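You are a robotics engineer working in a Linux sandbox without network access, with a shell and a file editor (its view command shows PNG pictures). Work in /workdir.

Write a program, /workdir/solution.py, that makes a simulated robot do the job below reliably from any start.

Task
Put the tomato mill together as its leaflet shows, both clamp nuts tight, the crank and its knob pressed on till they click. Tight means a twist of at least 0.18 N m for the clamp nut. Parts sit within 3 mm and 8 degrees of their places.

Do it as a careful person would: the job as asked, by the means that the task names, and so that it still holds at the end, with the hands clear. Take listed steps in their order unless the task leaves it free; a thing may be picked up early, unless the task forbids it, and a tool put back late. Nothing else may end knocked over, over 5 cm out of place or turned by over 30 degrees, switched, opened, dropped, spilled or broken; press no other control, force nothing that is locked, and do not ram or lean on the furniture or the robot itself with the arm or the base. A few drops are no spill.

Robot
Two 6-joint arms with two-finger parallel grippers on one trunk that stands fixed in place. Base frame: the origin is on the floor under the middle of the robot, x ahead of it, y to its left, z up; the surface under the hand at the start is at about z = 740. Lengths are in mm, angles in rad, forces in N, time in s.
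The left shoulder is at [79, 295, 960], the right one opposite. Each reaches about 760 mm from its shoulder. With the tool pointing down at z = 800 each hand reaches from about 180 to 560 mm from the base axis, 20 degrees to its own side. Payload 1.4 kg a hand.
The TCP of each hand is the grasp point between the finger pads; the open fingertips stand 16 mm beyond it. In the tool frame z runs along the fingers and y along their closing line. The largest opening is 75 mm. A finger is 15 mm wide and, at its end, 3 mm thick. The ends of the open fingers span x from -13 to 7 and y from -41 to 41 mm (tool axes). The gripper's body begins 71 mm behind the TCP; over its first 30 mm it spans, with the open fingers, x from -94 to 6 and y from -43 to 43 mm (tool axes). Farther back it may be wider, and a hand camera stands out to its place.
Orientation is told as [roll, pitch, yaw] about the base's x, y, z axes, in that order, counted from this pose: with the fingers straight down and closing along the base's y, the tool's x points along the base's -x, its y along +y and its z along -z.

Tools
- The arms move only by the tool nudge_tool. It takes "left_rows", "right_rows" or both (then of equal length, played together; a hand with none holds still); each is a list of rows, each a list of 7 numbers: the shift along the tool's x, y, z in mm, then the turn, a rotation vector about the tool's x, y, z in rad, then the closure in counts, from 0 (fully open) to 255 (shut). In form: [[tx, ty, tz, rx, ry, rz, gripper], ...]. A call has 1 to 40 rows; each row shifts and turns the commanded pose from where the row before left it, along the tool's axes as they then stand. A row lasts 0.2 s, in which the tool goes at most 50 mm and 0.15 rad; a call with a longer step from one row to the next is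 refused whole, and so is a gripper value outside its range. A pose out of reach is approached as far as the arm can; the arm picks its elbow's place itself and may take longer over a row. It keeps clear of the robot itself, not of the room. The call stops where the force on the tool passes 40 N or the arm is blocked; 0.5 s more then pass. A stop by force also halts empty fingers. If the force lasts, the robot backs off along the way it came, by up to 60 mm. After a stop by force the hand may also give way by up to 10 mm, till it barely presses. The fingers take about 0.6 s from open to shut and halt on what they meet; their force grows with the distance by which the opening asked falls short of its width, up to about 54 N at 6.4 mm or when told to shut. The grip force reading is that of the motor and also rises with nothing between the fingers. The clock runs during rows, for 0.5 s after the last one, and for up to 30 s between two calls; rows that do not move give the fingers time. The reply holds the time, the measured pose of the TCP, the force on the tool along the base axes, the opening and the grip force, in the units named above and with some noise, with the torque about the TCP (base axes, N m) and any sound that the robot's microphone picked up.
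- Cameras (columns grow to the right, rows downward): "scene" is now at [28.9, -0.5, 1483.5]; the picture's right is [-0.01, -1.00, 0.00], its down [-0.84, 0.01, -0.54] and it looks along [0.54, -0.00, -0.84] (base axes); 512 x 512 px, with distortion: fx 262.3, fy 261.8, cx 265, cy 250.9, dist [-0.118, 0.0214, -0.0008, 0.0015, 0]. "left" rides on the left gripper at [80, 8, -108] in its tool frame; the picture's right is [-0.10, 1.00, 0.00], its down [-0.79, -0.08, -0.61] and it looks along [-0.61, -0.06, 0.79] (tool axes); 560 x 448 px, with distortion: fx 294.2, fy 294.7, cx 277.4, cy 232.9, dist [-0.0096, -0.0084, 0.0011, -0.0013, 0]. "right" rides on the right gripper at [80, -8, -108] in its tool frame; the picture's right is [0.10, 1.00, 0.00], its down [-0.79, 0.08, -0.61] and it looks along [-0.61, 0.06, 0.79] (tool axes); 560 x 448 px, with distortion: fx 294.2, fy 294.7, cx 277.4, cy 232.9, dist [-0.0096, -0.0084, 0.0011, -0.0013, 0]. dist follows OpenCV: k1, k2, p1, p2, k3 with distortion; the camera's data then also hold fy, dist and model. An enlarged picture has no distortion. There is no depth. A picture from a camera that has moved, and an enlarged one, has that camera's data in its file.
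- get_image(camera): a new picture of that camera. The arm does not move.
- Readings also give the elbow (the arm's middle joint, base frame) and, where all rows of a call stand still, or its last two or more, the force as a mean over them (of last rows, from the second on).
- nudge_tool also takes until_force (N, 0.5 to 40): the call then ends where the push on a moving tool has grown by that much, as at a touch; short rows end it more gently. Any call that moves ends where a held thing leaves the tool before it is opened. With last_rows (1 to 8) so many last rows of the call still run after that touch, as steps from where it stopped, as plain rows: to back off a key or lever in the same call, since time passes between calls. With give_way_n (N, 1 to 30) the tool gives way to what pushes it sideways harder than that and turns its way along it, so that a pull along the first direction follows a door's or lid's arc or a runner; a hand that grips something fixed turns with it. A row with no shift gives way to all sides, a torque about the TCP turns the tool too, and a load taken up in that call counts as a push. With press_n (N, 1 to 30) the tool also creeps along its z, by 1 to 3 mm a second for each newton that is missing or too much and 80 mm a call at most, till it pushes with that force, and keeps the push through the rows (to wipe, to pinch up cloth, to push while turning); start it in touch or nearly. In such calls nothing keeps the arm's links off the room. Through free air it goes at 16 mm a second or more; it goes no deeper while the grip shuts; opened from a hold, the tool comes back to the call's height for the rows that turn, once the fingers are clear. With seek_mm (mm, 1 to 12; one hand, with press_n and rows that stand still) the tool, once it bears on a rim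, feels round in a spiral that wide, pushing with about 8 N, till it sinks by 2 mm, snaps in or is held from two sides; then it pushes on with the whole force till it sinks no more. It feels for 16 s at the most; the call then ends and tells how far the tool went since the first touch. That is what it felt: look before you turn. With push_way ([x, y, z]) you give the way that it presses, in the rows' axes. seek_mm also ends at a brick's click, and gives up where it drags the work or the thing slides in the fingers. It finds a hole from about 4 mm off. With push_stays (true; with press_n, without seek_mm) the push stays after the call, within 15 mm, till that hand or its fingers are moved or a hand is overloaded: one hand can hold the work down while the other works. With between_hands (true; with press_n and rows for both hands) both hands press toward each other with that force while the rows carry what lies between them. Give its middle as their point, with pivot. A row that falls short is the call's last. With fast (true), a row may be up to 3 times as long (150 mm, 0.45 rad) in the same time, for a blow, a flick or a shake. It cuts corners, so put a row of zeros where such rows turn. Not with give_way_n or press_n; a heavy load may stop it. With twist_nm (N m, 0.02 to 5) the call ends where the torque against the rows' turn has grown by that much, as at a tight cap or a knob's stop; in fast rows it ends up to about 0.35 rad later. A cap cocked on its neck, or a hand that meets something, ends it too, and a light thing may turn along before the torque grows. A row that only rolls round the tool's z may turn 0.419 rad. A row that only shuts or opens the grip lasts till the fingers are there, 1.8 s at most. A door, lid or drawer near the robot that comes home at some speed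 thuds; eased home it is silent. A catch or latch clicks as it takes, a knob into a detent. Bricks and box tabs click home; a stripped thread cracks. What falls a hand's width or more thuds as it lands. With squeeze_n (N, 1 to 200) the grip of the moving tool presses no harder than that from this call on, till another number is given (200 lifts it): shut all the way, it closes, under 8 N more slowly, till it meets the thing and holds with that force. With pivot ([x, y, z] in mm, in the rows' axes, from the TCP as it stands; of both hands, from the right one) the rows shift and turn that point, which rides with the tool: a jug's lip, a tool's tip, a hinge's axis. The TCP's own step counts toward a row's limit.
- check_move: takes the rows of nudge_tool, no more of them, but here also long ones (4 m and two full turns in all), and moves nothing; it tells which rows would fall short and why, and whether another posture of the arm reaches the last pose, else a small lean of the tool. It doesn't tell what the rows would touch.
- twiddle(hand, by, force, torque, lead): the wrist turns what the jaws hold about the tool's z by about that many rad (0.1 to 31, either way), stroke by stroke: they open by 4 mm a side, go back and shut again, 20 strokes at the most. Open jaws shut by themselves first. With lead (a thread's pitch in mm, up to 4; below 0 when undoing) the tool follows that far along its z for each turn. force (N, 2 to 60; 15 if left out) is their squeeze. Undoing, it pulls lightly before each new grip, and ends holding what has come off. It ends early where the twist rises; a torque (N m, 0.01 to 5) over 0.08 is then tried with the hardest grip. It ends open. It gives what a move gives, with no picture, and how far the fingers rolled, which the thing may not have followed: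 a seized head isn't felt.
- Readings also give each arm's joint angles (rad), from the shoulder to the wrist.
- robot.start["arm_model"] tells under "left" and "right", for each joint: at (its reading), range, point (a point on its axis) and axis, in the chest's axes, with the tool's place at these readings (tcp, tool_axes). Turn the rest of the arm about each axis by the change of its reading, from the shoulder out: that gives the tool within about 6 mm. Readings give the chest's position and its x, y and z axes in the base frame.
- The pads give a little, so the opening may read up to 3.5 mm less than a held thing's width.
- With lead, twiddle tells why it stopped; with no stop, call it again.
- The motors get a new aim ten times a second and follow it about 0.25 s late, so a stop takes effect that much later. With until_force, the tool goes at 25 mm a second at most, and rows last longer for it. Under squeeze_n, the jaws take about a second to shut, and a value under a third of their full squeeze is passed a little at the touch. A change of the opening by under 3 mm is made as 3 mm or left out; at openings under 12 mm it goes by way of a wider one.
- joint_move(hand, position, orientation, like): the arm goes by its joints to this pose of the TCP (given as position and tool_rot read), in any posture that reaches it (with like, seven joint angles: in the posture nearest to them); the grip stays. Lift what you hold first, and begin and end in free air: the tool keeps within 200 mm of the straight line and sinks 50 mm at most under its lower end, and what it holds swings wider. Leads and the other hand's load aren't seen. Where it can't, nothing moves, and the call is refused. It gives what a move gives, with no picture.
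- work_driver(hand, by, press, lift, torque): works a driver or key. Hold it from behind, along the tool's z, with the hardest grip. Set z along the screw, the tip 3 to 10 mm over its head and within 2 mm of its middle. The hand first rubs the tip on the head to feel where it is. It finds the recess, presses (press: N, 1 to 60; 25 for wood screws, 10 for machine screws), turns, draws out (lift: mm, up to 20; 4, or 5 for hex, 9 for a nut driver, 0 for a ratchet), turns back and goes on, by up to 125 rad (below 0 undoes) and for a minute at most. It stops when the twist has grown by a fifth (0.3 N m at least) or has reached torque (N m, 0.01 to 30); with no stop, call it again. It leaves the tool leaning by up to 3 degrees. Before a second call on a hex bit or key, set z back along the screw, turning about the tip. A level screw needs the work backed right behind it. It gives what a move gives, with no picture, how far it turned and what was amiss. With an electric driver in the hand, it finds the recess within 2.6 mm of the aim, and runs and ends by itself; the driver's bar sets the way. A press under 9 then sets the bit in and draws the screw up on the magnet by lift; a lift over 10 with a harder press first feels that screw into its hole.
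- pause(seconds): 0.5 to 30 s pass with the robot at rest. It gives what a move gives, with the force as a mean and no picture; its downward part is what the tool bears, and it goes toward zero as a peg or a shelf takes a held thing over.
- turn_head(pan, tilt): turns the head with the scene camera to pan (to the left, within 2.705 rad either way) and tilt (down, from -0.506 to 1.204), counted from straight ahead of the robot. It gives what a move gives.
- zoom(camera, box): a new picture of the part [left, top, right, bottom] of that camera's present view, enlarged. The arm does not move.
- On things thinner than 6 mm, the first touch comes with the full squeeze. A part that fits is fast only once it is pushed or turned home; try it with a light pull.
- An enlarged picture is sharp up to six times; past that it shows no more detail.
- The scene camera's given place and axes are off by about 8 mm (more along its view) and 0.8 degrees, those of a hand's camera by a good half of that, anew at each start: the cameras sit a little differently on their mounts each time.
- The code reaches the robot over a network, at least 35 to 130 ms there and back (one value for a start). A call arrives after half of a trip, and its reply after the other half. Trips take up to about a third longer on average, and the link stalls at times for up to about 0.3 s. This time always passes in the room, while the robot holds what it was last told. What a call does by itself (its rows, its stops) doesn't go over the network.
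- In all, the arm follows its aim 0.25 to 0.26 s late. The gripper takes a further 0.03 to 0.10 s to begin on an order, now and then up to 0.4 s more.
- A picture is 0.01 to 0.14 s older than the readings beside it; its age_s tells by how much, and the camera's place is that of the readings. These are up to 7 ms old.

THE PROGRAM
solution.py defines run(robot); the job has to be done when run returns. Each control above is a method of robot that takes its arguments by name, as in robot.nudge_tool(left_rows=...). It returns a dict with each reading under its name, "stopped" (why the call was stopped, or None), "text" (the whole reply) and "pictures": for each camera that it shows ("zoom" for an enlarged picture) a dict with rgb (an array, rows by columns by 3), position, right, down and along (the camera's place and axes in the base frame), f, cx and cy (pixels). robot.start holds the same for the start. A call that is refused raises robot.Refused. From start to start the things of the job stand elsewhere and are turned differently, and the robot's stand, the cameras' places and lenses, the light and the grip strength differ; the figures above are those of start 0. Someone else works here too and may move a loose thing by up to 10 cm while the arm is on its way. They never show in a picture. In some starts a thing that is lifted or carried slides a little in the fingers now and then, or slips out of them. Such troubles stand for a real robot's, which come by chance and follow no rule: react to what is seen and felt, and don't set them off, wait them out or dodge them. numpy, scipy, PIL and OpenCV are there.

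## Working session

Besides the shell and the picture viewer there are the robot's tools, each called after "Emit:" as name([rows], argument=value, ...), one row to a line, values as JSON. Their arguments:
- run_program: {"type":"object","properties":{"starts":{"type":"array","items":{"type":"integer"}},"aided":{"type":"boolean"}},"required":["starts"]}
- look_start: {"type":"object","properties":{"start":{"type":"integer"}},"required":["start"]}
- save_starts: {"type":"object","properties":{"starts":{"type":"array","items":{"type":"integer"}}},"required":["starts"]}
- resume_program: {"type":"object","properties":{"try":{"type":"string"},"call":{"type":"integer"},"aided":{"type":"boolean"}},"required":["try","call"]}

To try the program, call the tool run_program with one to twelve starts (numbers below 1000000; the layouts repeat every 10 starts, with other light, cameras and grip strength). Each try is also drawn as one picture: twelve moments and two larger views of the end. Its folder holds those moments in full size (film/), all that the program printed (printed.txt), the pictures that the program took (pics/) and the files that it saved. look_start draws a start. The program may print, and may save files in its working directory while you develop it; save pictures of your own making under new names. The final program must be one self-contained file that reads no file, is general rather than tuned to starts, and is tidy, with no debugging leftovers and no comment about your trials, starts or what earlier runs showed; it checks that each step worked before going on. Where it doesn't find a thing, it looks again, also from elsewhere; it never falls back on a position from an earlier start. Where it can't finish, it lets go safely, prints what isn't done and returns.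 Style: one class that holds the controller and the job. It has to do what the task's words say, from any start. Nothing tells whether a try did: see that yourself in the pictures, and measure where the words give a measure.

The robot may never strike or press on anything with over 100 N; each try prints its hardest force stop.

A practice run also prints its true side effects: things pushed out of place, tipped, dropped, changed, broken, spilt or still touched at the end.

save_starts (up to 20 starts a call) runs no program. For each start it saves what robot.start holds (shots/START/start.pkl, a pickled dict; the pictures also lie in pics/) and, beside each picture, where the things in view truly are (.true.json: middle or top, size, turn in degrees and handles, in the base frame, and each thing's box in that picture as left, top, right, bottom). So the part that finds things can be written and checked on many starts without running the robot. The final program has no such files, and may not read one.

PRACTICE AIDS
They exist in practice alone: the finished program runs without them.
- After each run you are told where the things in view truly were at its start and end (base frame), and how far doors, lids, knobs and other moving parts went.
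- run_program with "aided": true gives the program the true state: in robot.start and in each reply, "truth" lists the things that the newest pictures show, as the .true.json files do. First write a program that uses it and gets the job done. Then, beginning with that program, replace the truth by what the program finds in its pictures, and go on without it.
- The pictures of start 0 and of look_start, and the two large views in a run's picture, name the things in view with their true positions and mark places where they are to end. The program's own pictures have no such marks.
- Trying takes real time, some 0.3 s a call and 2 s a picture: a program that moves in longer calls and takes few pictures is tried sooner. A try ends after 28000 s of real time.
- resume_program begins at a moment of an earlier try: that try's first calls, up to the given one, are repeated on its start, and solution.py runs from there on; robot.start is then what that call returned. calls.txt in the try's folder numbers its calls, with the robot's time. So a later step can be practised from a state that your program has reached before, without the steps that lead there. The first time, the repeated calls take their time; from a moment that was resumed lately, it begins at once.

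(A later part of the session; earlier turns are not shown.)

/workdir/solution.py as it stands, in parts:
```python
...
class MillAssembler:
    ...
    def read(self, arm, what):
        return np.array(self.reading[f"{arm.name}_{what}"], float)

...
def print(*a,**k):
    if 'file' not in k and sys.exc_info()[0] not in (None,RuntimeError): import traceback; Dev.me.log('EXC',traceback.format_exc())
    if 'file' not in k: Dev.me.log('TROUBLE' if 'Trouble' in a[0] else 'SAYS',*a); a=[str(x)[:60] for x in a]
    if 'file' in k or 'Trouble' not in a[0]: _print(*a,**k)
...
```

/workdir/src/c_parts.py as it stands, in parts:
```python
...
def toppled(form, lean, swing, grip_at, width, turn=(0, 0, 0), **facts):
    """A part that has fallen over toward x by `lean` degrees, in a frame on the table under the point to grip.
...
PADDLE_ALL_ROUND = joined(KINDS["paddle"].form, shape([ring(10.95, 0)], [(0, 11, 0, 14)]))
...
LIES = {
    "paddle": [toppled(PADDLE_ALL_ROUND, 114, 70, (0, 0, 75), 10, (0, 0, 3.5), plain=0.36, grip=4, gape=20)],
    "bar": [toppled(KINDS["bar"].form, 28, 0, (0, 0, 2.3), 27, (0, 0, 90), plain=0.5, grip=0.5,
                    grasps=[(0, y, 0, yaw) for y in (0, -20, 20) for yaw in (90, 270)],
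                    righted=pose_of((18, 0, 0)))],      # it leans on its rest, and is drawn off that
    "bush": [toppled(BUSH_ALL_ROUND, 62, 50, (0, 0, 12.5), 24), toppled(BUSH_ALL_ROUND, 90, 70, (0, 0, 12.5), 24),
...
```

```bash
cd /workdir; ls; grep -n "LIES" -A12 src/*.py | sed -n 1,80p; grep -n "def toppled" -A25 src/*.py
```

```text
__pycache__
build.sh
exp
pics
runs
shots
solution.py
src
start0
tmp
tools
src/c_parts.py:163:LIES = {
src/c_parts.py-164-    "paddle": [toppled(PADDLE_ALL_ROUND, 114, 70, (0, 0, 75), 10, (0, 0, 3.5), plain=0.36, grip=4, gape=20)],
src/c_parts.py-165-    "bar": [toppled(KINDS["bar"].form, 28, 0, (0, 0, 2.3), 27, (0, 0, 90), plain=0.5, grip=0.5,
src/c_parts.py-166-                    grasps=[(0, y, 0, yaw) for y in (0, -20, 20) for yaw in (90, 270)],
src/c_parts.py-167-                    righted=pose_of((18, 0, 0)))],      # it leans on its rest, and is drawn off that
src/c_parts.py-168-    "bush": [toppled(BUSH_ALL_ROUND, 62, 50, (0, 0, 12.5), 24), toppled(BUSH_ALL_ROUND, 90, 70, (0, 0, 12.5), 24),
src/c_parts.py-169-             toppled(BUSH_ALL_ROUND, 180, 70, (0, 0, 12.5), 24, period=0)],
src/c_parts.py-170-    "nut": [toppled(NUT_ALL_ROUND, 90, 70, (0, 0, 11), 27.5),
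src/c_parts.py-171-            toppled(NUT_ALL_ROUND, 180, 70, (0, 0, 11), 27.5, period=0)],
src/c_parts.py-172-    "crank": [*(toppled(CRANK_ALL_ROUND, 90, 50, (CRANK_ARM, 0, 19), 16, (0, 0, 87 * side), plain=0.42, give=12,
src/c_parts.py-173-                        grasps=[(0, 0, 0, 0), (5, 0, 1.5, 180)],
src/c_parts.py-174-                        spare_grasps=[(-11, -CRANK_ARM * side, 2, yaw) for yaw in (90, 270)]) for side in (1, -1)),
src/c_parts.py-175-              toppled(CRANK_ALL_ROUND, 180, 45, (0, 0, 8), 22, (-7.4, 7.4, 90), plain=0.42, grip=6,
--
src/n_seeing.py:49:            ways = [(part, 0) for part in [KINDS[name]] + LIES.get(name, [])]
src/n_seeing.py-50-            if name == "bar":
src/n_seeing.py-51-                ways = [(KINDS[name], BAR_REST), (KINDS[name], BAR_REST / 2)] + ways
src/n_seeing.py-52-            found += [(score, name, part, pose) for part, height in (ways if however else ways[:1])
src/n_seeing.py-53-                      for score, pose in find(view, name, part, area, TABLE + height)]
src/n_seeing.py-54-        for _, name, part, pose in sorted(found, key=lambda entry: -entry[0]):
src/n_seeing.py-55-            taken = any(np.linalg.norm(thing.pose[:2, 3] - pose[:2, 3]) < 21
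src/n_seeing.py-56-                        for thing in self.things.values() if thing.pose is not None and thing.in_bowl is None)
src/n_seeing.py-57-            waiting = [thing for thing in things if thing.kind == name and thing.pose is None]
src/n_seeing.py-58-            if waiting and not taken:
src/n_seeing.py-59-                waiting[0].pose, waiting[0].part = pose, part
src/n_seeing.py-60-
src/n_seeing.py-61-    @staticmethod
--
src/z_dev.py:38:        for t in s.things.values(): t.part=[p is t.part for p in [KINDS[t.kind]]+LIES.get(t.kind,[])+[t.part]].index(True)
src/z_dev.py-39-        v=s.head.first_view; keep=v.rgb; v.rgb=keep.astype(np.float16)
src/z_dev.py-40-        f=open(f'state_{tag}.pkl','wb'); NoFn(f).dump({k:v for k,v in vars(s).items() if k not in('robot',)}); f.close(); s.log('STATE',tag,'call',s.robot.n); v.rgb=keep
src/z_dev.py-41-        for t,p in zip(s.things.values(),P): t.part=p
src/z_dev.py-42-    @classmethod
src/z_dev.py-43-    def load(c,robot,run,tag):
src/z_dev.py-44-        s=c.__new__(c); s.attach(robot); vars(s).update(pickle.load(open(f'/workdir/runs/{run}/state_{tag}.pkl','rb')))
src/z_dev.py:45:        for t in s.things.values(): t.part=([KINDS[t.kind]]+LIES.get(t.kind,[]))[t.part or 0]; vars(t).setdefault('last_seen',[]); vars(t).setdefault('doubtful',vars(t).get('dropped',False)); vars(t).setdefault('catches',0)
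src/z_dev.py-46-        vars(s).setdefault('rest',None if len(vars(s).get('blocks',[]))<9 else upright((*s.blocks[4,:2],TABLE),np.arctan2(*(s.blocks[8]-s.blocks[0])[1::-1]))); s.head.first_view.rgb=s.head.first_view.rgb.astype(np.float32); return s
src/z_dev.py-47-    def truth(s,*names):
src/z_dev.py-48-        T=s.robot.get_image(camera='scene').get('truth',[])
src/z_dev.py-49-        s.log('TRUTH',*['%s %s y%d t%d z%s;'%(t['name'].split()[-1],fmt(t['centre'][:2],0),t['yaw'],t['tilt'],fmt(t['foot_top_z'],0)) for t in T if t['name'].split()[-1] in (names or KINDS)])
src/z_dev.py-50-    def state(s,arm,tag=''):
src/z_dev.py-51-        T=s.tool(arm); A=s.tool(arm,arm.aim); r=s.reading
src/z_dev.py-52-        extra={k:v for k,v in r.items() if not k.startswith(('left','right','chest','head')) and k not in('text','time_s','pictures','truth','arm_model') and v}
src/z_dev.py-53-        s.log(' ',tag,arm.name[0],ps(T@pose_of(axes=FINGERS_DOWN)),'lag',fmt(step_between(T,A)*D6),'F',fmt(s.read(arm,'ft_force')),'M',fmt(s.read(arm,'moment'),2),'Fm',fmt(r.get(arm.name+'_mean force',[])),'w',s.width(arm),extra or '')
src/z_dev.py-54-    def send(s,arm,postures,**o):
src/z_dev.py-55-        try: return super().send(arm,postures,**o)
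src/z_dev.py-56-        finally: s.state(arm,'mv%d'%len(postures))
src/z_dev.py-57-    def set_fingers(s,arm,w,**o):
src/c_parts.py:74:def toppled(form, lean, swing, grip_at, width, turn=(0, 0, 0), **facts):
src/c_parts.py-75-    """A part that has fallen over toward x by `lean` degrees, in a frame on the table under the point to grip.
src/c_parts.py-76-
src/c_parts.py-77-    turn is how it was turned before it fell, as a rotation vector in degrees.  righted is the pose of that frame
src/c_parts.py-78-    once a hand has swung the part back by `swing` degrees, from where it goes on by its own weight.
src/c_parts.py-79-    """
src/c_parts.py-80-    def resting(degrees):
src/c_parts.py-81-        axes = rotation([0, degrees * DEG, 0]) @ rotation(np.multiply(turn, DEG))
src/c_parts.py-82-        pose = pose_of(axes=axes) @ inverse(pose_of(grip_at))
src/c_parts.py-83-        return shifted(pose, -UP * apply(pose, points)[:, 2].min())
src/c_parts.py-84-
src/c_parts.py-85-    points = np.vstack(form.edges)[:, :3]
src/c_parts.py-86-    usual = dict(period=360, keyed=True, plain=0.6, width=width, gape=13, grip=2.5, grasps=EITHER_WAY,
src/c_parts.py-87-                 tilts=ANY_TILT, righted=resting(lean - swing) @ inverse(resting(lean)),
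src/c_parts.py-88-                 bulk=[(x, y, 3, z) for x, y, z in apply(resting(lean), points[::7])])
src/c_parts.py-89-    part = kind(form, **{**usual, **facts})
src/c_parts.py-90-    part.form.lie = part.core.lie = resting(lean)
src/c_parts.py-91-    return part
src/c_parts.py-92-
src/c_parts.py-93-
src/c_parts.py-94-KINDS = {
src/c_parts.py-95-    "bowl": kind(
src/c_parts.py-96-        shape([ring(87.05, 109.8), ring(85.25, 111), ring(43.85, 43), ring(50.8, 43)],
src/c_parts.py-97-              solids=[tube(r + 2.4, z, z + 1, bore=r) for z in range(48, 109, 2) for r in [51.6 + (z - 47) * 0.54]]),
src/c_parts.py-98-        joined(tab(-1), tab(1)),
src/c_parts.py-99-        period=180, plain=0.28, width=27, grip=104,
```

```bash
cd /workdir; python3 - <<'E'
p='src/c_parts.py'
s=open(p).read()
old='''    "paddle": [toppled(PADDLE_ALL_ROUND, 114, 70, (0, 0, 75), 10, (0, 0, 3.5), plain=0.36, grip=4, gape=20)],
'''
new='''    "paddle": [toppled(PADDLE_ALL_ROUND, 114, 70, (0, 0, 75), 10, (0, 0, roll), plain=0.36, grip=4, gape=20)
               for roll in (2, -14)],
'''
assert s.count(old)==1 or s.count(new)==1
open(p,'w').write(s.replace(old,new))
E
grep -n 'LIES' src/[a-y]_*.py; cat build.sh; ./build.sh; wc solution.py; awk 'length>120' solution.py; python3 -c "import solution; print(len(solution.LIES['paddle']))"; python3 -m pyflakes solution.py 2>&1 | head; grep -n -i -E 'truth|open\(|pickle|debug|start [0-9]|run [0-9]' solution.py | head; grep -n '^class ' solution.py
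```

```text
src/c_parts.py:163:LIES = {
src/n_seeing.py:49:            ways = [(part, 0) for part in [KINDS[name]] + LIES.get(name, [])]
#!/bin/sh
# ./build.sh            -> final solution.py ; ./build.sh exp/x.py -> dev build
cd /workdir
if [ -z "$1" ]; then cat src/[a-y]_*.py > solution.py; else cat src/[a-y]_*.py src/z_dev.py "$@" > solution.py; fi
python3 -m py_compile solution.py && wc -l solution.py
1982 solution.py
  1982  12802 104689 solution.py
2
python3.13: No module named pyflakes
974:class MillAssembler:
```

```bash
cd /workdir; python3 - <<'E'
import ast,re,builtins
s=open('solution.py').read(); t=ast.parse(s)
defs=[n.name for n in ast.walk(t) if isinstance(n,(ast.FunctionDef,ast.ClassDef))]
for n in t.body:
    if isinstance(n,ast.Assign):
        for x in n.targets:
            defs+=[y.id for y in ast.walk(x) if isinstance(y,ast.Name)]
    if isinstance(n,(ast.Import,ast.ImportFrom)):
        defs+=[a.asname or a.name for a in n.names]
print('unused',[d for d in set(defs) if len(re.findall(r'\b'+re.escape(d)+r'\b',s))<2])
stored={n.id for n in ast.walk(t) if isinstance(n,ast.Name) and isinstance(n.ctx,ast.Store)}|{a.arg for a in ast.walk(t) if isinstance(a,ast.arg)}|set(defs)|set(dir(builtins))|{h.name for h in ast.walk(t) if isinstance(h,ast.ExceptHandler)}
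print('undefined',{n.id for n in ast.walk(t) if isinstance(n,ast.Name) and isinstance(n.ctx,ast.Load)}-stored)
E
cp solution.py tmp/final_candidate_051.py; rm -rf tmp/src_051; cp -r src tmp/src_051; diff tmp/final_041.py solution.py | head -400; tail -70 solution.py
```

```text
unused ['__init__']
undefined set()
599a600
> PADDLE_ALL_ROUND = joined(KINDS["paddle"].form, shape([ring(10.95, 0)], [(0, 11, 0, 14)]))
610a612,613
>     "paddle": [toppled(PADDLE_ALL_ROUND, 114, 70, (0, 0, 75), 10, (0, 0, roll), plain=0.36, grip=4, gape=20)
>                for roll in (2, -14)],
680c683
<     turns = np.arange(0, 360, 6 if name == "crank" else 15) * DEG if lying else [90 * DEG]
---
>     turns = np.arange(0, 360, 6 if name in ("paddle", "crank") else 15) * DEG if lying else [90 * DEG]
889c892
<         gap = np.minimum(gap, np.maximum(centres[:, 0] - 160, centres[:, 2] - 900))     # the robot's own plate
---
>         gap = np.minimum(gap, np.maximum(centres[:, 0] - 175, centres[:, 2] - 885))     # the robot's own plate
983c986
<                                              origin=None, hold=None, seat=None, in_bowl=None,
---
>                                              origin=None, hold=None, seat=None, in_bowl=None, last_seen=[],
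1191a1195,1201
>     @staticmethod
>     def lose(thing):
>         """Forgets how a thing stands, but for a note of where to look for it."""
>         if thing.pose is not None:
>             thing.last_seen = [thing.pose[:3, 3]]
>         thing.pose, thing.part = None, KINDS[thing.kind]
> 
1200c1210
<             thing.pose, thing.part = None, KINDS[thing.kind]
---
>             self.lose(thing)
1232c1242
<     def search_table(self, thing, places, radius):
---
>     def search_table(self, thing, places, widely=False):
1233a1244
>         radius = 90 if widely or thing.kind in ("paddle", "bar", "crank") else 45
1255a1267,1274
>     def search_top(self, thing):
>         """Looks whether a long part has fallen across the bowl's rim or, once that is fitted, across the bar."""
>         (x, y), height = self.bowl.pose[:2, 3], TABLE + KINDS["bar"].seat + (0 if thing.kind == "bar" else 5)
>         found = find(self.overview(), thing.kind, thing.part, (x - 90, x + 90, y - 90, y + 90), height)
>         score, pose = max(found, key=lambda match: match[0], default=(0, None))
>         if score > 1.2 * thing.part.plain:
>             thing.pose = pose
> 
1258,1261c1277,1280
<         radius = 90 if thing.kind in ("bar", "crank") else 45
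<         supposed = [] if thing.pose is None else [thing.pose[:3, 3]]
<         thing.pose, thing.doubtful = None, True
<         self.search_table(thing, supposed, radius)
---
>         self.lose(thing)
>         thing.doubtful = True
>         beside_bowl = [place for place in thing.last_seen if np.linalg.norm((place - self.bowl.pose[:3, 3])[:2]) > 60]
>         self.search_table(thing, beside_bowl)
1264,1265c1283,1286
<         self.search_table(thing, self.head.fresh, radius)
<         self.search_table(thing, [self.bowl.pose[:3, 3] + (130, aside, 0) for aside in (60, -60)], 90)
---
>         self.search_table(thing, self.head.fresh)
>         self.search_table(thing, [self.bowl.pose[:3, 3] + (130, aside, 0) for aside in (60, -60)], widely=True)
>         if thing.pose is None and thing.kind in ("bar", "crank"):
>             self.search_top(thing)
1343c1364
<         """Measures how the held part sits in the fingers.  Tells if it shows there."""
---
>         """Measures how the held part sits in the fingers, in which it may have slid.  Tells if it shows there."""
1347,1349c1368,1371
<         turns = turns_within(part, 24 if thing.kind == "crank" else 3)
<         pose, _ = max((best_match(local, part.form, raised(thing.hold, z), 5, turns, covers)
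<                        for z in range(-4, 7, 2)), key=lambda match: match[1])
---
>         turns = turns_within(part, 30 if thing.kind in ("paddle", "crank") else 3)
>         slides = np.arange(-4, part.height - part.grip if part.righted is None else 7, 2)
>         pose, _ = max((best_match(local, part.form, thing.hold @ pose_of(-UP * slide), 5, turns, covers)
>                        for slide in slides), key=lambda match: match[1])
1364a1387
>         at_start = np.vstack([at_start, bulk_at(part, start)[part.bulk[:, 3] > part.grip + 40]])    # upturned blades
1385c1408,1414
<             return self.plan_carry(part, start, [start @ part.righted], self.arms, part.tilts, 25, obstacles, obstacles)
---
>             plan = self.plan_carry(part, start, [start @ part.righted], self.arms, part.tilts, 25, obstacles, obstacles)
>             if plan:                        # the fingers' heels come down low, and had better do so on bare table
>                 heels = apply(plan.goal @ inverse(start) @ plan.pick, [(-80, 0, -60)])
>                 plan.cost += max(55 - self.bare_around(heels)[0], 0)
>             return plan
>         if start[2, 3] > TABLE + 100:       # it lies on the bowl's rim, to which the fingers may come right down
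>             obstacles = obstacles - (0, 0, 0, 5)
1389a1419,1422
>     def bare_around(self, places):
>         """How far the table is bare round each of these places."""
>         return sample(self.head.bare, (places[:, :2] - MAP_CORNER)[:, ::-1])
> 
1393,1394c1426
<         bare = sample(self.head.bare, (bulk[:, :2] - MAP_CORNER)[:, ::-1]) - bulk[:, 2]
<         return min(level_gap(bulk, obstacles), bare.min() + 15)
---
>         return min(level_gap(bulk, obstacles), (self.bare_around(bulk) - bulk[:, 2]).min() + 15)
1409c1441
<             if gap > enough - 15:
---
>             if gap > 0.4 * enough:
1517c1549
<             thing.doubtful = True
---
>             thing.doubtful, thing.last_seen = True, [self.tool(arm)[:3, 3]]
1544c1576,1579
<         """The arm, its grasp of a tab and the part of the bowl's track that bring the bowl farthest."""
---
>         """The arm, its grasp of a tab and the part of the bowl's track that bring the bowl farthest.
> 
>         The tab that goes ahead is the better one, as the bowl tilts when it is pushed.
>         """
1552c1587,1588
<                     options.append((count, -costs[:count].max(initial=0) - 0.2 * tilt, arm, grasp))
---
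>                     ahead = side * unit(goal[:2, 3] - self.bowl.pose[:2, 3]) @ self.bowl.pose[:2, 0]
>                     options.append((count, 20 * ahead - costs[:count].max(initial=0) - 0.2 * tilt, arm, grasp))
1600a1637,1640
>         if thing.kind == "knob":    # the crank turns freely, and takes the knob's seat with it
>             crank = self.things["crank"]
>             self.note_in_bowl(crank, self.spot(wide, crank, 4, 45).pose)
>             thing.seat[:2, 3] = apply(crank.in_bowl, (CRANK_ARM, 0, 0))[:2]
1650c1690
<         down, vigour = thing.part.weight - 3, 1.4 if thing.kind in ("bar", "nut") else 1.0
---
>         down, vigour = thing.part.weight - 3, 1.4 if thing.kind in ("bar", "nut") or thing.catches else 1.0
1706c1746
<         self.track_mill(view)
---
>         self.track_mill(view, 30, 8)
1718c1758
<         grasp = self.bowl.pose @ tab_grasp(-arm.side, 35 * DEG)
---
>         grasp = tab_grasp(-arm.side, 35 * DEG)
1720,1722c1760,1764
<         self.travel(arm, grasp @ pose_of((0, 0, -45)))
<         self.glide(arm, grasp)
<         self.settle(arm, grasp)
---
>         self.travel(arm, self.bowl.pose @ grasp @ pose_of((0, 0, -45)))
>         self.track_mill(self.look(arm), 15, 8)
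>         self.glide(arm, self.bowl.pose @ grasp @ pose_of((0, 0, -35)))
>         self.glide(arm, self.bowl.pose @ grasp)
>         self.settle(arm, self.bowl.pose @ grasp)
1738,1739c1780,1781
<     def regrip(self, arm, nut, gap, back):
<         """Lets go of a nut that is `gap` above its seat, turns the hand back by at most so much, and grips again."""
---
>     def regrip(self, arm, nut, place, back):
>         """Lets go of the nut, turns the hand back by at most so much, and grips it again at this place."""
1743d1784
<         place = apply(self.bowl.pose @ nut.seat, UP * (gap + 1.5))
1751c1792
<         self.nudge(arm, [(0, 0, -3 - self.lag(arm)[2], 0, 0, 0)])
---
>         self.send(arm, [self.posture(arm, raised(self.tool(arm), -3))])
1753c1794
<         stops = 0
---
>         seat, stops = (self.tool(arm) @ nut.hold)[:3, 3] - UP * self.height(arm), 0
1769c1810
<             self.regrip(arm, nut, gap, STROKE if stops else 2 * STROKE)
---
>             self.regrip(arm, nut, seat + UP * (gap + 1.5), STROKE if stops else 2 * STROKE)
1831a1873,1875
>         for thing in self.parts:
>             if thing.last_seen:     # the head misses a part that has toppled, and the bowl mustn't run over it
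>                 self.search_table(thing, thing.last_seen + self.head.fresh)
1876c1920
<             if plan and (thing.kind == "bar" or self.room_at(thing.part, thing.pose, obstacles) > 25):
---
>             if plan and (thing.kind == "bar" or self.room_at(thing.part, thing.pose, obstacles) > 15):
            standing, obstacles = thing.part.righted is None, self.obstacles(thing)
            plan = self.plan_onward(thing, thing.pose, obstacles)
            if plan and standing:
                self.pick(thing, plan)
                thing.seat = inverse(self.work_place) @ plan.goal
                self.set_in(plan.arm)
                return plan.arm
            if plan and (thing.kind == "bar" or self.room_at(thing.part, thing.pose, obstacles) > 15):
                self.carry(thing, plan)
            else:
                self.set_aside(thing, bulk_at(self.bowl.part, self.work_place) + (0, 0, 20, 0))
        raise RuntimeError(f"there is no grip in which to fit the {thing.kind}")

    def take_up_again(self, thing):
        """Grips a part that was left half fitted, and sees that it is down on its seat.  Gives the arm."""
        part, bowl = thing.part, bulk_at(self.bowl.part, self.bowl.pose)
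        plan = self.plan_carry(part, thing.pose, [thing.pose], self.arms, part.tilts, part.entry + 15, bowl, bowl)
        if not plan:
            raise RuntimeError(f"the {thing.kind} is out of reach")
        self.grip(thing, plan)
        if thing.kind != "bar":
            thing.seat = upright(thing.seat[:3, 3], yaw_of(inverse(self.bowl.pose) @ thing.pose))
        if not thing.turned and not self.lower(plan.arm):
            thing.in_bowl = None
            raise RuntimeError(f"the {thing.kind} won't go down to its seat")
        return plan.arm

    def fit(self, thing):
        """One step of the leaflet."""
        arm = self.bring_to_seat(thing)
        if thing.kind == "nut":
            self.screw_down(arm, thing)
        elif thing.part.clicks:
            self.press_home(arm, thing)
        self.let_go(arm)
        self.inspect(arm, thing)
        thing.done = True

    def recover(self):
        """Empties both hands and takes them out of the way."""
        for arm in sorted(self.arms, key=lambda arm: arm.held is None):
            self.free_hand(arm)
        for arm in self.arms:
            self.park(arm)

    def persist(self, step, *arguments):
        """Carries out a step; where it fails, clears the hands, looks afresh and tries again.  Tells if it worked."""
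        for attempt in range(ATTEMPTS):
            try:
                if attempt:
                    self.recover()
                    self.survey()
                step(*arguments)
                return True
            except Exception as trouble:
                print(f"Trouble: {trouble}.")
        return False

    def assemble(self):
        if self.persist(self.get_ready):
            for thing in self.parts:
                if not self.persist(self.fit, thing):
                    break
        self.persist(self.recover)
        undone = [thing.name for thing in self.parts if not thing.done]
        print(f"Not fitted: {', '.join(undone)}." if undone else "The tomato mill is assembled.")


def run(robot):
    MillAssembler(robot).assemble()
```

Emit:
run_program(starts=[210,211,212,213,214,215,216,217,218,219], aided=false)

```text
start 210: the program ran to its end; ended at 939 s after 583 calls; force stops 0; side effects: none; picture: runs/051_start210/film.png
truly, at the start (base frame, mm): tomato mill bowl middle [571.0, 99.0, 805.0], turned -87.0 degrees; sieve disc middle [446.0, -146.0, 751.0], turned 96.0 degrees; mill paddle middle [654.0, -129.0, 789.0], turned 101.0 degrees; bridge bar middle [514.0, -254.0, 754.0], turned 5.0 degrees; bearing bush middle [421.0, -44.0, 748.0], turned 143.0 degrees; clamp nut middle [367.0, 111.0, 747.0], turned -132.0 degrees; clamp nut middle [289.0, 160.0, 747.0], turned -60.0 degrees; mill crank middle [288.0, 251.0, 753.0], turned -73.0 degrees; crank knob middle [387.0, 245.0, 760.0], turned -6.0 degrees; wooden rest middle [514.0, -254.0, 746.0], turned 5.0 degrees; mozzarella slice middle [457.0, 378.0, 754.0], turned -90.0 degrees; sausage slice middle [523.0, 378.0, 754.0], turned -53.0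 degrees; mozzarella slice middle [460.0, 442.0, 754.0], turned 90.0 degrees
truly, at the end (base frame, mm): tomato mill bowl middle [446.0, 4.0, 805.0], turned -180.0 degrees; sieve disc middle [396.0, 3.0, 794.0], turned 117.0 degrees; mill paddle middle [396.0, 4.0, 834.0], turned -178.0 degrees; bridge bar middle [395.0, 4.0, 855.0], turned 91.0 degrees; bearing bush middle [395.0, 4.0, 858.0], turned -149.0 degrees; clamp nut middle [394.0, 101.0, 865.0], turned 16.0 degrees; clamp nut middle [396.0, -93.0, 865.0], turned 44.0 degrees; mill crank middle [369.0, 3.0, 883.0], turned -178.0 degrees; crank knob middle [340.0, 2.0, 896.0], turned -46.0 degrees; mozzarella slice middle [460.0, 442.0, 754.0], turned 90.0 degrees; mozzarella slice middle [457.0, 378.0, 754.0], turned -90.0 degrees; tomato half middle [526.0, 442.0, 756.0], turned 127.0 degrees; sausage slice middle [523.0, 378.0, 754.0], turned -53.0 degrees; prep board middle [557.0, 410.0, 744.0], turned -90.0 degrees; wooden rest middle [514.0, -254.0, 746.0], turned 5.0 degrees; tomato half middle [592.0, 442.0, 756.0], turned 164.0 degrees
The tomato mill is assembled.

start 211: the program ran to its end; ended at 1084 s after 618 calls; force stops 0; side effects: none; picture: runs/051_start211/film.png
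truly, at the start (base frame, mm): tomato mill bowl middle [565.0, -22.0, 805.0], turned -88.0 degrees; sieve disc middle [353.0, -139.0, 751.0], turned 116.0 degrees; mill paddle middle [538.0, -247.0, 789.0], turned 84.0 degrees; bridge bar middle [568.0, -345.0, 754.0], turned 7.0 degrees; bearing bush middle [405.0, -15.0, 748.0], turned -21.0 degrees; clamp nut middle [656.0, 172.0, 747.0], turned 141.0 degrees; clamp nut middle [446.0, 154.0, 747.0], turned -166.0 degrees; mill crank middle [354.0, 222.0, 753.0], turned 169.0 degrees; crank knob middle [360.0, 104.0, 760.0], turned 58.0 degrees; mozzarella slice middle [460.0, 342.0, 754.0], turned 90.0 degrees; mozzarella slice middle [457.0, 278.0, 754.0], turned -90.0 degrees; tomato half middle [526.0, 342.0, 756.0], turned 127.0 degrees; pizza base middle [557.0, 565.0, 761.0], turned -90.0 degrees; sausage slice middle [523.0, 278.0, 754.0], turned -53.0 degrees; round board middle [557.0, 565.0, 746.0], turned 90.0 degrees; prep board middle [557.0, 310.0, 744.0], turned -90.0 degrees
truly, at the end (base frame, mm): tomato mill bowl middle [455.0, 12.0, 805.0], turned 179.0 degrees; sieve disc middle [404.0, 12.0, 794.0], turned 163.0 degrees; mill paddle middle [404.0, 11.0, 834.0], turned 177.0 degrees; bridge bar middle [404.0, 12.0, 855.0], turned 89.0 degrees; bearing bush middle [404.0, 12.0, 858.0], turned -4.0 degrees; clamp nut middle [403.0, -84.0, 865.0], turned -59.0 degrees; clamp nut middle [406.0, 109.0, 865.0], turned 12.0 degrees; mill crank middle [377.0, 12.0, 883.0], turned 178.0 degrees; crank knob middle [348.0, 13.0, 896.0], turned -4.0 degrees; mozzarella slice middle [460.0, 342.0, 754.0], turned 90.0 degrees; mozzarella slice middle [457.0, 278.0, 754.0], turned -90.0 degrees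; tomato half middle [526.0, 342.0, 756.0], turned 127.0 degrees; pizza base middle [557.0, 565.0, 761.0], turned -90.0 degrees; sausage slice middle [523.0, 278.0, 754.0], turned -53.0 degrees; round board middle [557.0, 565.0, 746.0], turned 90.0 degrees; wooden rest middle [568.0, -345.0, 746.0], turned 7.0 degrees
The tomato mill is assembled.

start 212: the program ran to its end; ended at 985 s after 587 calls; force stops 0; side effects: none; picture: runs/051_start212/film.png
truly, at the start (base frame, mm): tomato mill bowl middle [588.0, -84.0, 805.0], turned -86.0 degrees; sieve disc middle [398.0, -287.0, 751.0], turned 98.0 degrees; mill paddle middle [599.0, -290.0, 789.0], turned -1.0 degrees; bridge bar middle [542.0, -385.0, 754.0], turned -1.0 degrees; bearing bush middle [378.0, -44.0, 748.0], turned 45.0 degrees; clamp nut middle [309.0, -75.0, 747.0], turned 28.0 degrees; clamp nut middle [475.0, 127.0, 747.0], turned 161.0 degrees; mill crank middle [618.0, 133.0, 753.0], turned -30.0 degrees; crank knob middle [374.0, 198.0, 760.0], turned 27.0 degrees; mozzarella slice middle [460.0, 292.0, 754.0], turned 90.0 degrees; mozzarella slice middle [457.0, 228.0, 754.0], turned -90.0 degrees; tomato half middle [526.0, 292.0, 756.0], turned 127.0 degrees; sausage slice middle [523.0, 228.0, 754.0], turned -53.0 degrees; prep board middle [557.0, 260.0, 744.0], turned -90.0 degrees; tomato half middle [592.0, 292.0, 756.0], turned 164.0 degrees; sausage slice middle [589.0, 228.0, 754.0], turned -16.0 degrees
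truly, at the end (base frame, mm): tomato mill bowl middle [450.0, -1.0, 805.0], turned 178.0 degrees; sieve disc middle [400.0, -1.0, 794.0], turned 136.0 degrees; mill paddle middle [400.0, 0.0, 834.0], turned -2.0 degrees; bridge bar middle [399.0, 1.0, 855.0], turned 88.0 degrees; bearing bush middle [400.0, 0.0, 858.0], turned -3.0 degrees; clamp nut middle [397.0, -97.0, 865.0], turned -71.0 degrees; clamp nut middle [403.0, 97.0, 865.0], turned -7.0 degrees; mill crank middle [373.0, 1.0, 883.0], turned 178.0 degrees; crank knob middle [344.0, 2.0, 896.0], turned -4.0 degrees; mozzarella slice middle [460.0, 292.0, 754.0], turned 90.0 degrees; mozzarella slice middle [457.0, 228.0, 754.0], turned -90.0 degrees; pizza base middle [557.0, 515.0, 761.0], turned -90.0 degrees; wooden rest middle [542.0, -385.0, 746.0], turned -1.0 degrees; tomato half middle [526.0, 292.0, 756.0], turned 127.0 degrees; round board middle [557.0, 515.0, 746.0], turned 90.0 degrees; sausage slice middle [523.0, 228.0, 754.0], turned -53.0 degrees
The tomato mill is assembled.

start 213: the program ran to its end; ended at 1226 s after 643 calls; force stops 0; side effects: none; picture: runs/051_start213/film.png
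truly, at the start (base frame, mm): tomato mill bowl middle [582.0, 24.0, 805.0], turned -90.0 degrees; sieve disc middle [356.0, -114.0, 751.0], turned -100.0 degrees; mill paddle middle [651.0, -195.0, 789.0], turned 110.0 degrees; bridge bar middle [456.0, -231.0, 754.0], turned -6.0 degrees; bearing bush middle [392.0, 41.0, 748.0], turned 104.0 degrees; clamp nut middle [420.0, -17.0, 747.0], turned 80.0 degrees; clamp nut middle [503.0, 220.0, 747.0], turned -34.0 degrees; mill crank middle [579.0, 225.0, 753.0], turned -80.0 degrees; crank knob middle [410.0, 213.0, 760.0], turned 64.0 degrees; wooden rest middle [456.0, -231.0, 746.0], turned -6.0 degrees; mozzarella slice middle [507.0, 328.0, 754.0], turned -90.0 degrees; mozzarella slice middle [510.0, 392.0, 754.0], turned 90.0 degrees; sausage slice middle [573.0, 328.0, 754.0], turned -53.0 degrees
truly, at the end (base frame, mm): tomato mill bowl middle [449.0, 13.0, 805.0], turned -178.0 degrees; sieve disc middle [399.0, 12.0, 794.0], turned -80.0 degrees; mill paddle middle [399.0, 12.0, 834.0], turned 178.0 degrees; bridge bar middle [398.0, 13.0, 855.0], turned 91.0 degrees; bearing bush middle [398.0, 12.0, 858.0], turned 133.0 degrees; clamp nut middle [401.0, -85.0, 865.0], turned -92.0 degrees; clamp nut middle [395.0, 109.0, 865.0], turned -166.0 degrees; mill crank middle [371.0, 10.0, 883.0], turned -177.0 degrees; crank knob middle [343.0, 9.0, 896.0], turned 34.0 degrees; mozzarella slice middle [510.0, 392.0, 754.0], turned 90.0 degrees; mozzarella slice middle [507.0, 328.0, 754.0], turned -90.0 degrees; wooden rest middle [456.0, -231.0, 746.0], turned -6.0 degrees; tomato half middle [576.0, 392.0, 756.0], turned 127.0 degrees; sausage slice middle [573.0, 328.0, 754.0], turned -53.0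 degrees; prep board middle [607.0, 360.0, 744.0], turned -90.0 degrees
Trouble: the bush isn't where it was.
Trouble: the right hand was stopped in row 4 (right hand): the held thing left the tool; the commanded pose is now the measured one.
The tomato mill is assembled.

start 214: the program ran to its end; ended at 892 s after 549 calls; force stops 0; side effects: none; picture: runs/051_start214/film.png
truly, at the start (base frame, mm): tomato mill bowl middle [513.0, 34.0, 805.0], turned -88.0 degrees; sieve disc middle [336.0, -206.0, 751.0], turned 138.0 degrees; mill paddle middle [559.0, -204.0, 789.0], turned 93.0 degrees; bridge bar middle [625.0, -310.0, 754.0], turned 11.0 degrees; bearing bush middle [362.0, 132.0, 748.0], turned 27.0 degrees; clamp nut middle [261.0, 101.0, 747.0], turned 179.0 degrees; clamp nut middle [329.0, -12.0, 747.0], turned 25.0 degrees; mill crank middle [530.0, 234.0, 753.0], turned 95.0 degrees; crank knob middle [425.0, 242.0, 760.0], turned 149.0 degrees; wooden rest middle [625.0, -310.0, 746.0], turned 11.0 degrees; mozzarella slice middle [457.0, 328.0, 754.0], turned -90.0 degrees; mozzarella slice middle [460.0, 392.0, 754.0], turned 90.0 degrees; sausage slice middle [523.0, 328.0, 754.0], turned -53.0 degrees; tomato half middle [526.0, 392.0, 756.0], turned 127.0 degrees; prep board middle [557.0, 360.0, 744.0], turned -90.0 degrees
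truly, at the end (base frame, mm): tomato mill bowl middle [438.0, 5.0, 805.0], turned 180.0 degrees; sieve disc middle [388.0, 6.0, 794.0], turned 157.0 degrees; mill paddle middle [388.0, 6.0, 834.0], turned -179.0 degrees; bridge bar middle [387.0, 6.0, 855.0], turned 90.0 degrees; bearing bush middle [387.0, 6.0, 858.0], turned 29.0 degrees; clamp nut middle [387.0, -92.0, 865.0], turned -41.0 degrees; clamp nut middle [388.0, 102.0, 865.0], turned -67.0 degrees; mill crank middle [360.0, 5.0, 883.0], turned -179.0 degrees; crank knob middle [332.0, 5.0, 896.0], turned 108.0 degrees; mozzarella slice middle [460.0, 392.0, 754.0], turned 90.0 degrees; mozzarella slice middle [457.0, 328.0, 754.0], turned -90.0 degrees; tomato half middle [526.0, 392.0, 756.0], turned 127.0 degrees; sausage slice middle [523.0, 328.0, 754.0], turned -53.0 degrees; prep board middle [557.0, 360.0, 744.0], turned -90.0 degrees; tomato half middle [592.0, 392.0, 756.0], turned 164.0 degrees; pizza base middle [557.0, 615.0, 761.0], turned -90.0 degrees
The tomato mill is assembled.

start 215: the program ran to its end; ended at 880 s after 530 calls; force stops 0; side effects: none; picture: runs/051_start215/film.png
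truly, at the start (base frame, mm): tomato mill bowl middle [582.0, 74.0, 805.0], turned -90.0 degrees; sieve disc middle [497.0, -145.0, 751.0], turned -3.0 degrees; mill paddle middle [642.0, -142.0, 789.0], turned 105.0 degrees; bridge bar middle [528.0, -260.0, 754.0], turned 12.0 degrees; bearing bush middle [326.0, 221.0, 748.0], turned 157.0 degrees; clamp nut middle [426.0, -23.0, 747.0], turned -63.0 degrees; clamp nut middle [554.0, 261.0, 747.0], turned 21.0 degrees; mill crank middle [321.0, 142.0, 753.0], turned 41.0 degrees; crank knob middle [435.0, 239.0, 760.0], turned 33.0 degrees; wooden rest middle [528.0, -260.0, 746.0], turned 12.0 degrees; mozzarella slice middle [507.0, 378.0, 754.0], turned -90.0 degrees; mozzarella slice middle [510.0, 442.0, 754.0], turned 90.0 degrees; sausage slice middle [573.0, 378.0, 754.0], turned -53.0 degrees; tomato half middle [576.0, 442.0, 756.0], turned 127.0 degrees; prep board middle [607.0, 410.0, 744.0], turned -90.0 degrees
truly, at the end (base frame, mm): tomato mill bowl middle [443.0, 14.0, 805.0], turned -179.0 degrees; sieve disc middle [393.0, 14.0, 794.0], turned 18.0 degrees; mill paddle middle [393.0, 14.0, 834.0], turned -178.0 degrees; bridge bar middle [393.0, 14.0, 855.0], turned 91.0 degrees; bearing bush middle [393.0, 14.0, 858.0], turned 144.0 degrees; clamp nut middle [395.0, -84.0, 865.0], turned 161.0 degrees; clamp nut middle [391.0, 110.0, 865.0], turned -63.0 degrees; mill crank middle [366.0, 12.0, 883.0], turned -176.0 degrees; crank knob middle [337.0, 10.0, 896.0], turned -6.0 degrees; mozzarella slice middle [510.0, 442.0, 754.0], turned 90.0 degrees; mozzarella slice middle [507.0, 378.0, 754.0], turned -90.0 degrees; tomato half middle [576.0, 442.0, 756.0], turned 127.0 degrees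; sausage slice middle [573.0, 378.0, 754.0], turned -53.0 degrees; wooden rest middle [528.0, -260.0, 746.0], turned 12.0 degrees; prep board middle [607.0, 410.0, 744.0], turned -90.0 degrees
The tomato mill is assembled.

start 216: the program ran to its end; ended at 1041 s after 611 calls; force stops 0; side effects: none; picture: runs/051_start216/film.png
truly, at the start (base frame, mm): tomato mill bowl middle [561.0, -28.0, 805.0], turned -91.0 degrees; sieve disc middle [321.0, -267.0, 751.0], turned 54.0 degrees; mill paddle middle [579.0, -245.0, 789.0], turned -15.0 degrees; bridge bar middle [554.0, -357.0, 754.0], turned 7.0 degrees; bearing bush middle [374.0, -96.0, 748.0], turned 47.0 degrees; clamp nut middle [433.0, 182.0, 747.0], turned -14.0 degrees; clamp nut middle [332.0, 168.0, 747.0], turned 14.0 degrees; mill crank middle [549.0, 188.0, 753.0], turned 138.0 degrees; crank knob middle [361.0, 38.0, 760.0], turned -49.0 degrees; mozzarella slice middle [457.0, 278.0, 754.0], turned -90.0 degrees; mozzarella slice middle [460.0, 342.0, 754.0], turned 90.0 degrees; sausage slice middle [523.0, 278.0, 754.0], turned -53.0 degrees; wooden rest middle [554.0, -357.0, 746.0], turned 7.0 degrees
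truly, at the end (base frame, mm): tomato mill bowl middle [441.0, 15.0, 805.0], turned -180.0 degrees; sieve disc middle [391.0, 14.0, 794.0], turned 54.0 degrees; mill paddle middle [390.0, 14.0, 834.0], turned 1.0 degrees; bridge bar middle [391.0, 14.0, 855.0], turned 90.0 degrees; bearing bush middle [390.0, 14.0, 858.0], turned -31.0 degrees; clamp nut middle [391.0, -82.0, 865.0], turned 177.0 degrees; clamp nut middle [391.0, 112.0, 865.0], turned 144.0 degrees; mill crank middle [363.0, 14.0, 883.0], turned 180.0 degrees; crank knob middle [334.0, 14.0, 896.0], turned -59.0 degrees; mozzarella slice middle [460.0, 342.0, 754.0], turned 90.0 degrees; mozzarella slice middle [457.0, 278.0, 754.0], turned -90.0 degrees; tomato half middle [526.0, 342.0, 756.0], turned 127.0 degrees; wooden rest middle [554.0, -357.0, 746.0], turned 7.0 degrees; pizza base middle [557.0, 565.0, 761.0], turned -90.0 degrees; sausage slice middle [523.0, 278.0, 754.0], turned -53.0 degrees; round board middle [557.0, 565.0, 746.0], turned 90.0 degrees
The tomato mill is assembled.

start 217: the program ran to its end; ended at 954 s after 574 calls; force stops 0; side effects: none; picture: runs/051_start217/film.png
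truly, at the start (base frame, mm): tomato mill bowl middle [532.0, 74.0, 805.0], turned -90.0 degrees; sieve disc middle [460.0, -149.0, 751.0], turned 1.0 degrees; mill paddle middle [594.0, -140.0, 789.0], turned 94.0 degrees; bridge bar middle [503.0, -265.0, 754.0], turned -6.0 degrees; bearing bush middle [330.0, 104.0, 748.0], turned -74.0 degrees; clamp nut middle [645.0, 276.0, 747.0], turned -99.0 degrees; clamp nut middle [575.0, 254.0, 747.0], turned 171.0 degrees; mill crank middle [464.0, 294.0, 753.0], turned -28.0 degrees; crank knob middle [375.0, 231.0, 760.0], turned 8.0 degrees; wooden rest middle [503.0, -265.0, 746.0], turned -6.0 degrees; mozzarella slice middle [457.0, 378.0, 754.0], turned -90.0 degrees; mozzarella slice middle [460.0, 442.0, 754.0], turned 90.0 degrees; sausage slice middle [523.0, 378.0, 754.0], turned -53.0 degrees; tomato half middle [526.0, 442.0, 756.0], turned 127.0 degrees; prep board middle [557.0, 410.0, 744.0], turned -90.0 degrees; sausage slice middle [589.0, 378.0, 754.0], turned -16.0 degrees
truly, at the end (base frame, mm): tomato mill bowl middle [450.0, -3.0, 805.0], turned 180.0 degrees; sieve disc middle [400.0, -3.0, 794.0], turned 1.0 degrees; mill paddle middle [400.0, -3.0, 834.0], turned -179.0 degrees; bridge bar middle [400.0, -3.0, 855.0], turned 90.0 degrees; bearing bush middle [399.0, -3.0, 858.0], turned -70.0 degrees; clamp nut middle [399.0, -99.0, 865.0], turned 121.0 degrees; clamp nut middle [400.0, 95.0, 865.0], turned 5.0 degrees; mill crank middle [372.0, -4.0, 883.0], turned -180.0 degrees; crank knob middle [344.0, -4.0, 896.0], turned -32.0 degrees; mozzarella slice middle [460.0, 442.0, 754.0], turned 90.0 degrees; mozzarella slice middle [457.0, 378.0, 754.0], turned -90.0 degrees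; tomato half middle [526.0, 442.0, 756.0], turned 127.0 degrees; sausage slice middle [523.0, 378.0, 754.0], turned -53.0 degrees; prep board middle [557.0, 410.0, 744.0], turned -90.0 degrees; wooden rest middle [503.0, -265.0, 746.0], turned -6.0 degrees; tomato half middle [592.0, 442.0, 756.0], turned 164.0 degrees
The tomato mill is assembled.

start 218: the program ran to its end; ended at 1013 s after 593 calls; force stops 0; side effects: none; picture: runs/051_start218/film.png
truly, at the start (base frame, mm): tomato mill bowl middle [546.0, 24.0, 805.0], turned -98.0 degrees; sieve disc middle [305.0, -207.0, 751.0], turned 6.0 degrees; mill paddle middle [651.0, -219.0, 789.0], turned -1.0 degrees; bridge bar middle [500.0, -315.0, 754.0], turned -10.0 degrees; bearing bush middle [367.0, 46.0, 748.0], turned 6.0 degrees; clamp nut middle [349.0, 98.0, 747.0], turned 57.0 degrees; clamp nut middle [382.0, -113.0, 747.0], turned -53.0 degrees; mill crank middle [603.0, 228.0, 753.0], turned -39.0 degrees; crank knob middle [269.0, 97.0, 760.0], turned -65.0 degrees; mozzarella slice middle [457.0, 328.0, 754.0], turned -90.0 degrees; mozzarella slice middle [460.0, 392.0, 754.0], turned 90.0 degrees; sausage slice middle [523.0, 328.0, 754.0], turned -53.0 degrees; tomato half middle [526.0, 392.0, 756.0], turned 127.0 degrees; prep board middle [557.0, 360.0, 744.0], turned -90.0 degrees; sausage slice middle [589.0, 328.0, 754.0], turned -16.0 degrees; tomato half middle [592.0, 392.0, 756.0], turned 164.0 degrees
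truly, at the end (base frame, mm): tomato mill bowl middle [445.0, 5.0, 805.0], turned -179.0 degrees; sieve disc middle [395.0, 5.0, 794.0], turned 7.0 degrees; mill paddle middle [395.0, 4.0, 834.0], turned -1.0 degrees; bridge bar middle [395.0, 3.0, 855.0], turned 91.0 degrees; bearing bush middle [394.0, 4.0, 858.0], turned 73.0 degrees; clamp nut middle [394.0, 101.0, 865.0], turned -94.0 degrees; clamp nut middle [396.0, -93.0, 865.0], turned -139.0 degrees; mill crank middle [367.0, 4.0, 883.0], turned -179.0 degrees; crank knob middle [339.0, 3.0, 896.0], turned -94.0 degrees; mozzarella slice middle [460.0, 392.0, 754.0], turned 90.0 degrees; mozzarella slice middle [457.0, 328.0, 754.0], turned -90.0 degrees; tomato half middle [526.0, 392.0, 756.0], turned 127.0 degrees; sausage slice middle [523.0, 328.0, 754.0], turned -53.0 degrees; wooden rest middle [500.0, -315.0, 746.0], turned -10.0 degrees; prep board middle [557.0, 360.0, 744.0], turned -90.0 degrees; tomato half middle [592.0, 392.0, 756.0], turned 164.0 degrees
Trouble: the nut isn't where it was.
The tomato mill is assembled.

start 219: the program ran to its end; ended at 1043 s after 610 calls; force stops 0; side effects: none; picture: runs/051_start219/film.png
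truly, at the start (base frame, mm): tomato mill bowl middle [532.0, 24.0, 805.0], turned -90.0 degrees; sieve disc middle [343.0, -8.0, 751.0], turned -178.0 degrees; mill paddle middle [525.0, -206.0, 789.0], turned -8.0 degrees; bridge bar middle [496.0, -324.0, 754.0], turned -3.0 degrees; bearing bush middle [388.0, 170.0, 748.0], turned -128.0 degrees; clamp nut middle [339.0, 222.0, 747.0], turned -80.0 degrees; mill crank middle [463.0, 213.0, 753.0], turned -29.0 degrees; crank knob middle [622.0, -160.0, 760.0], turned -121.0 degrees; mozzarella slice middle [457.0, 328.0, 754.0], turned -90.0 degrees; wooden rest middle [496.0, -324.0, 746.0], turned -3.0 degrees
truly, at the end (base frame, mm): tomato mill bowl middle [452.0, 10.0, 805.0], turned -180.0 degrees; sieve disc middle [402.0, 9.0, 794.0], turned 152.0 degrees; mill paddle middle [402.0, 9.0, 834.0], turned 0.0 degrees; bridge bar middle [402.0, 9.0, 855.0], turned 91.0 degrees; bearing bush middle [402.0, 9.0, 858.0], turned -158.0 degrees; clamp nut middle [402.0, -88.0, 865.0], turned 158.0 degrees; clamp nut middle [401.0, 106.0, 865.0], turned 111.0 degrees; mill crank middle [375.0, 9.0, 883.0], turned 180.0 degrees; crank knob middle [346.0, 9.0, 896.0], turned -81.0 degrees; mozzarella slice middle [460.0, 392.0, 754.0], turned 90.0 degrees; mozzarella slice middle [457.0, 328.0, 754.0], turned -90.0 degrees; tomato half middle [526.0, 392.0, 756.0], turned 127.0 degrees; wooden rest middle [496.0, -324.0, 746.0], turned -3.0 degrees; sausage slice middle [523.0, 328.0, 754.0], turned -53.0 degrees; prep board middle [557.0, 360.0, 744.0], turned -90.0 degrees; pizza base middle [557.0, 615.0, 761.0], turned -90.0 degrees
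Trouble: the fingers missed the bush.
The tomato mill is assembled.
```

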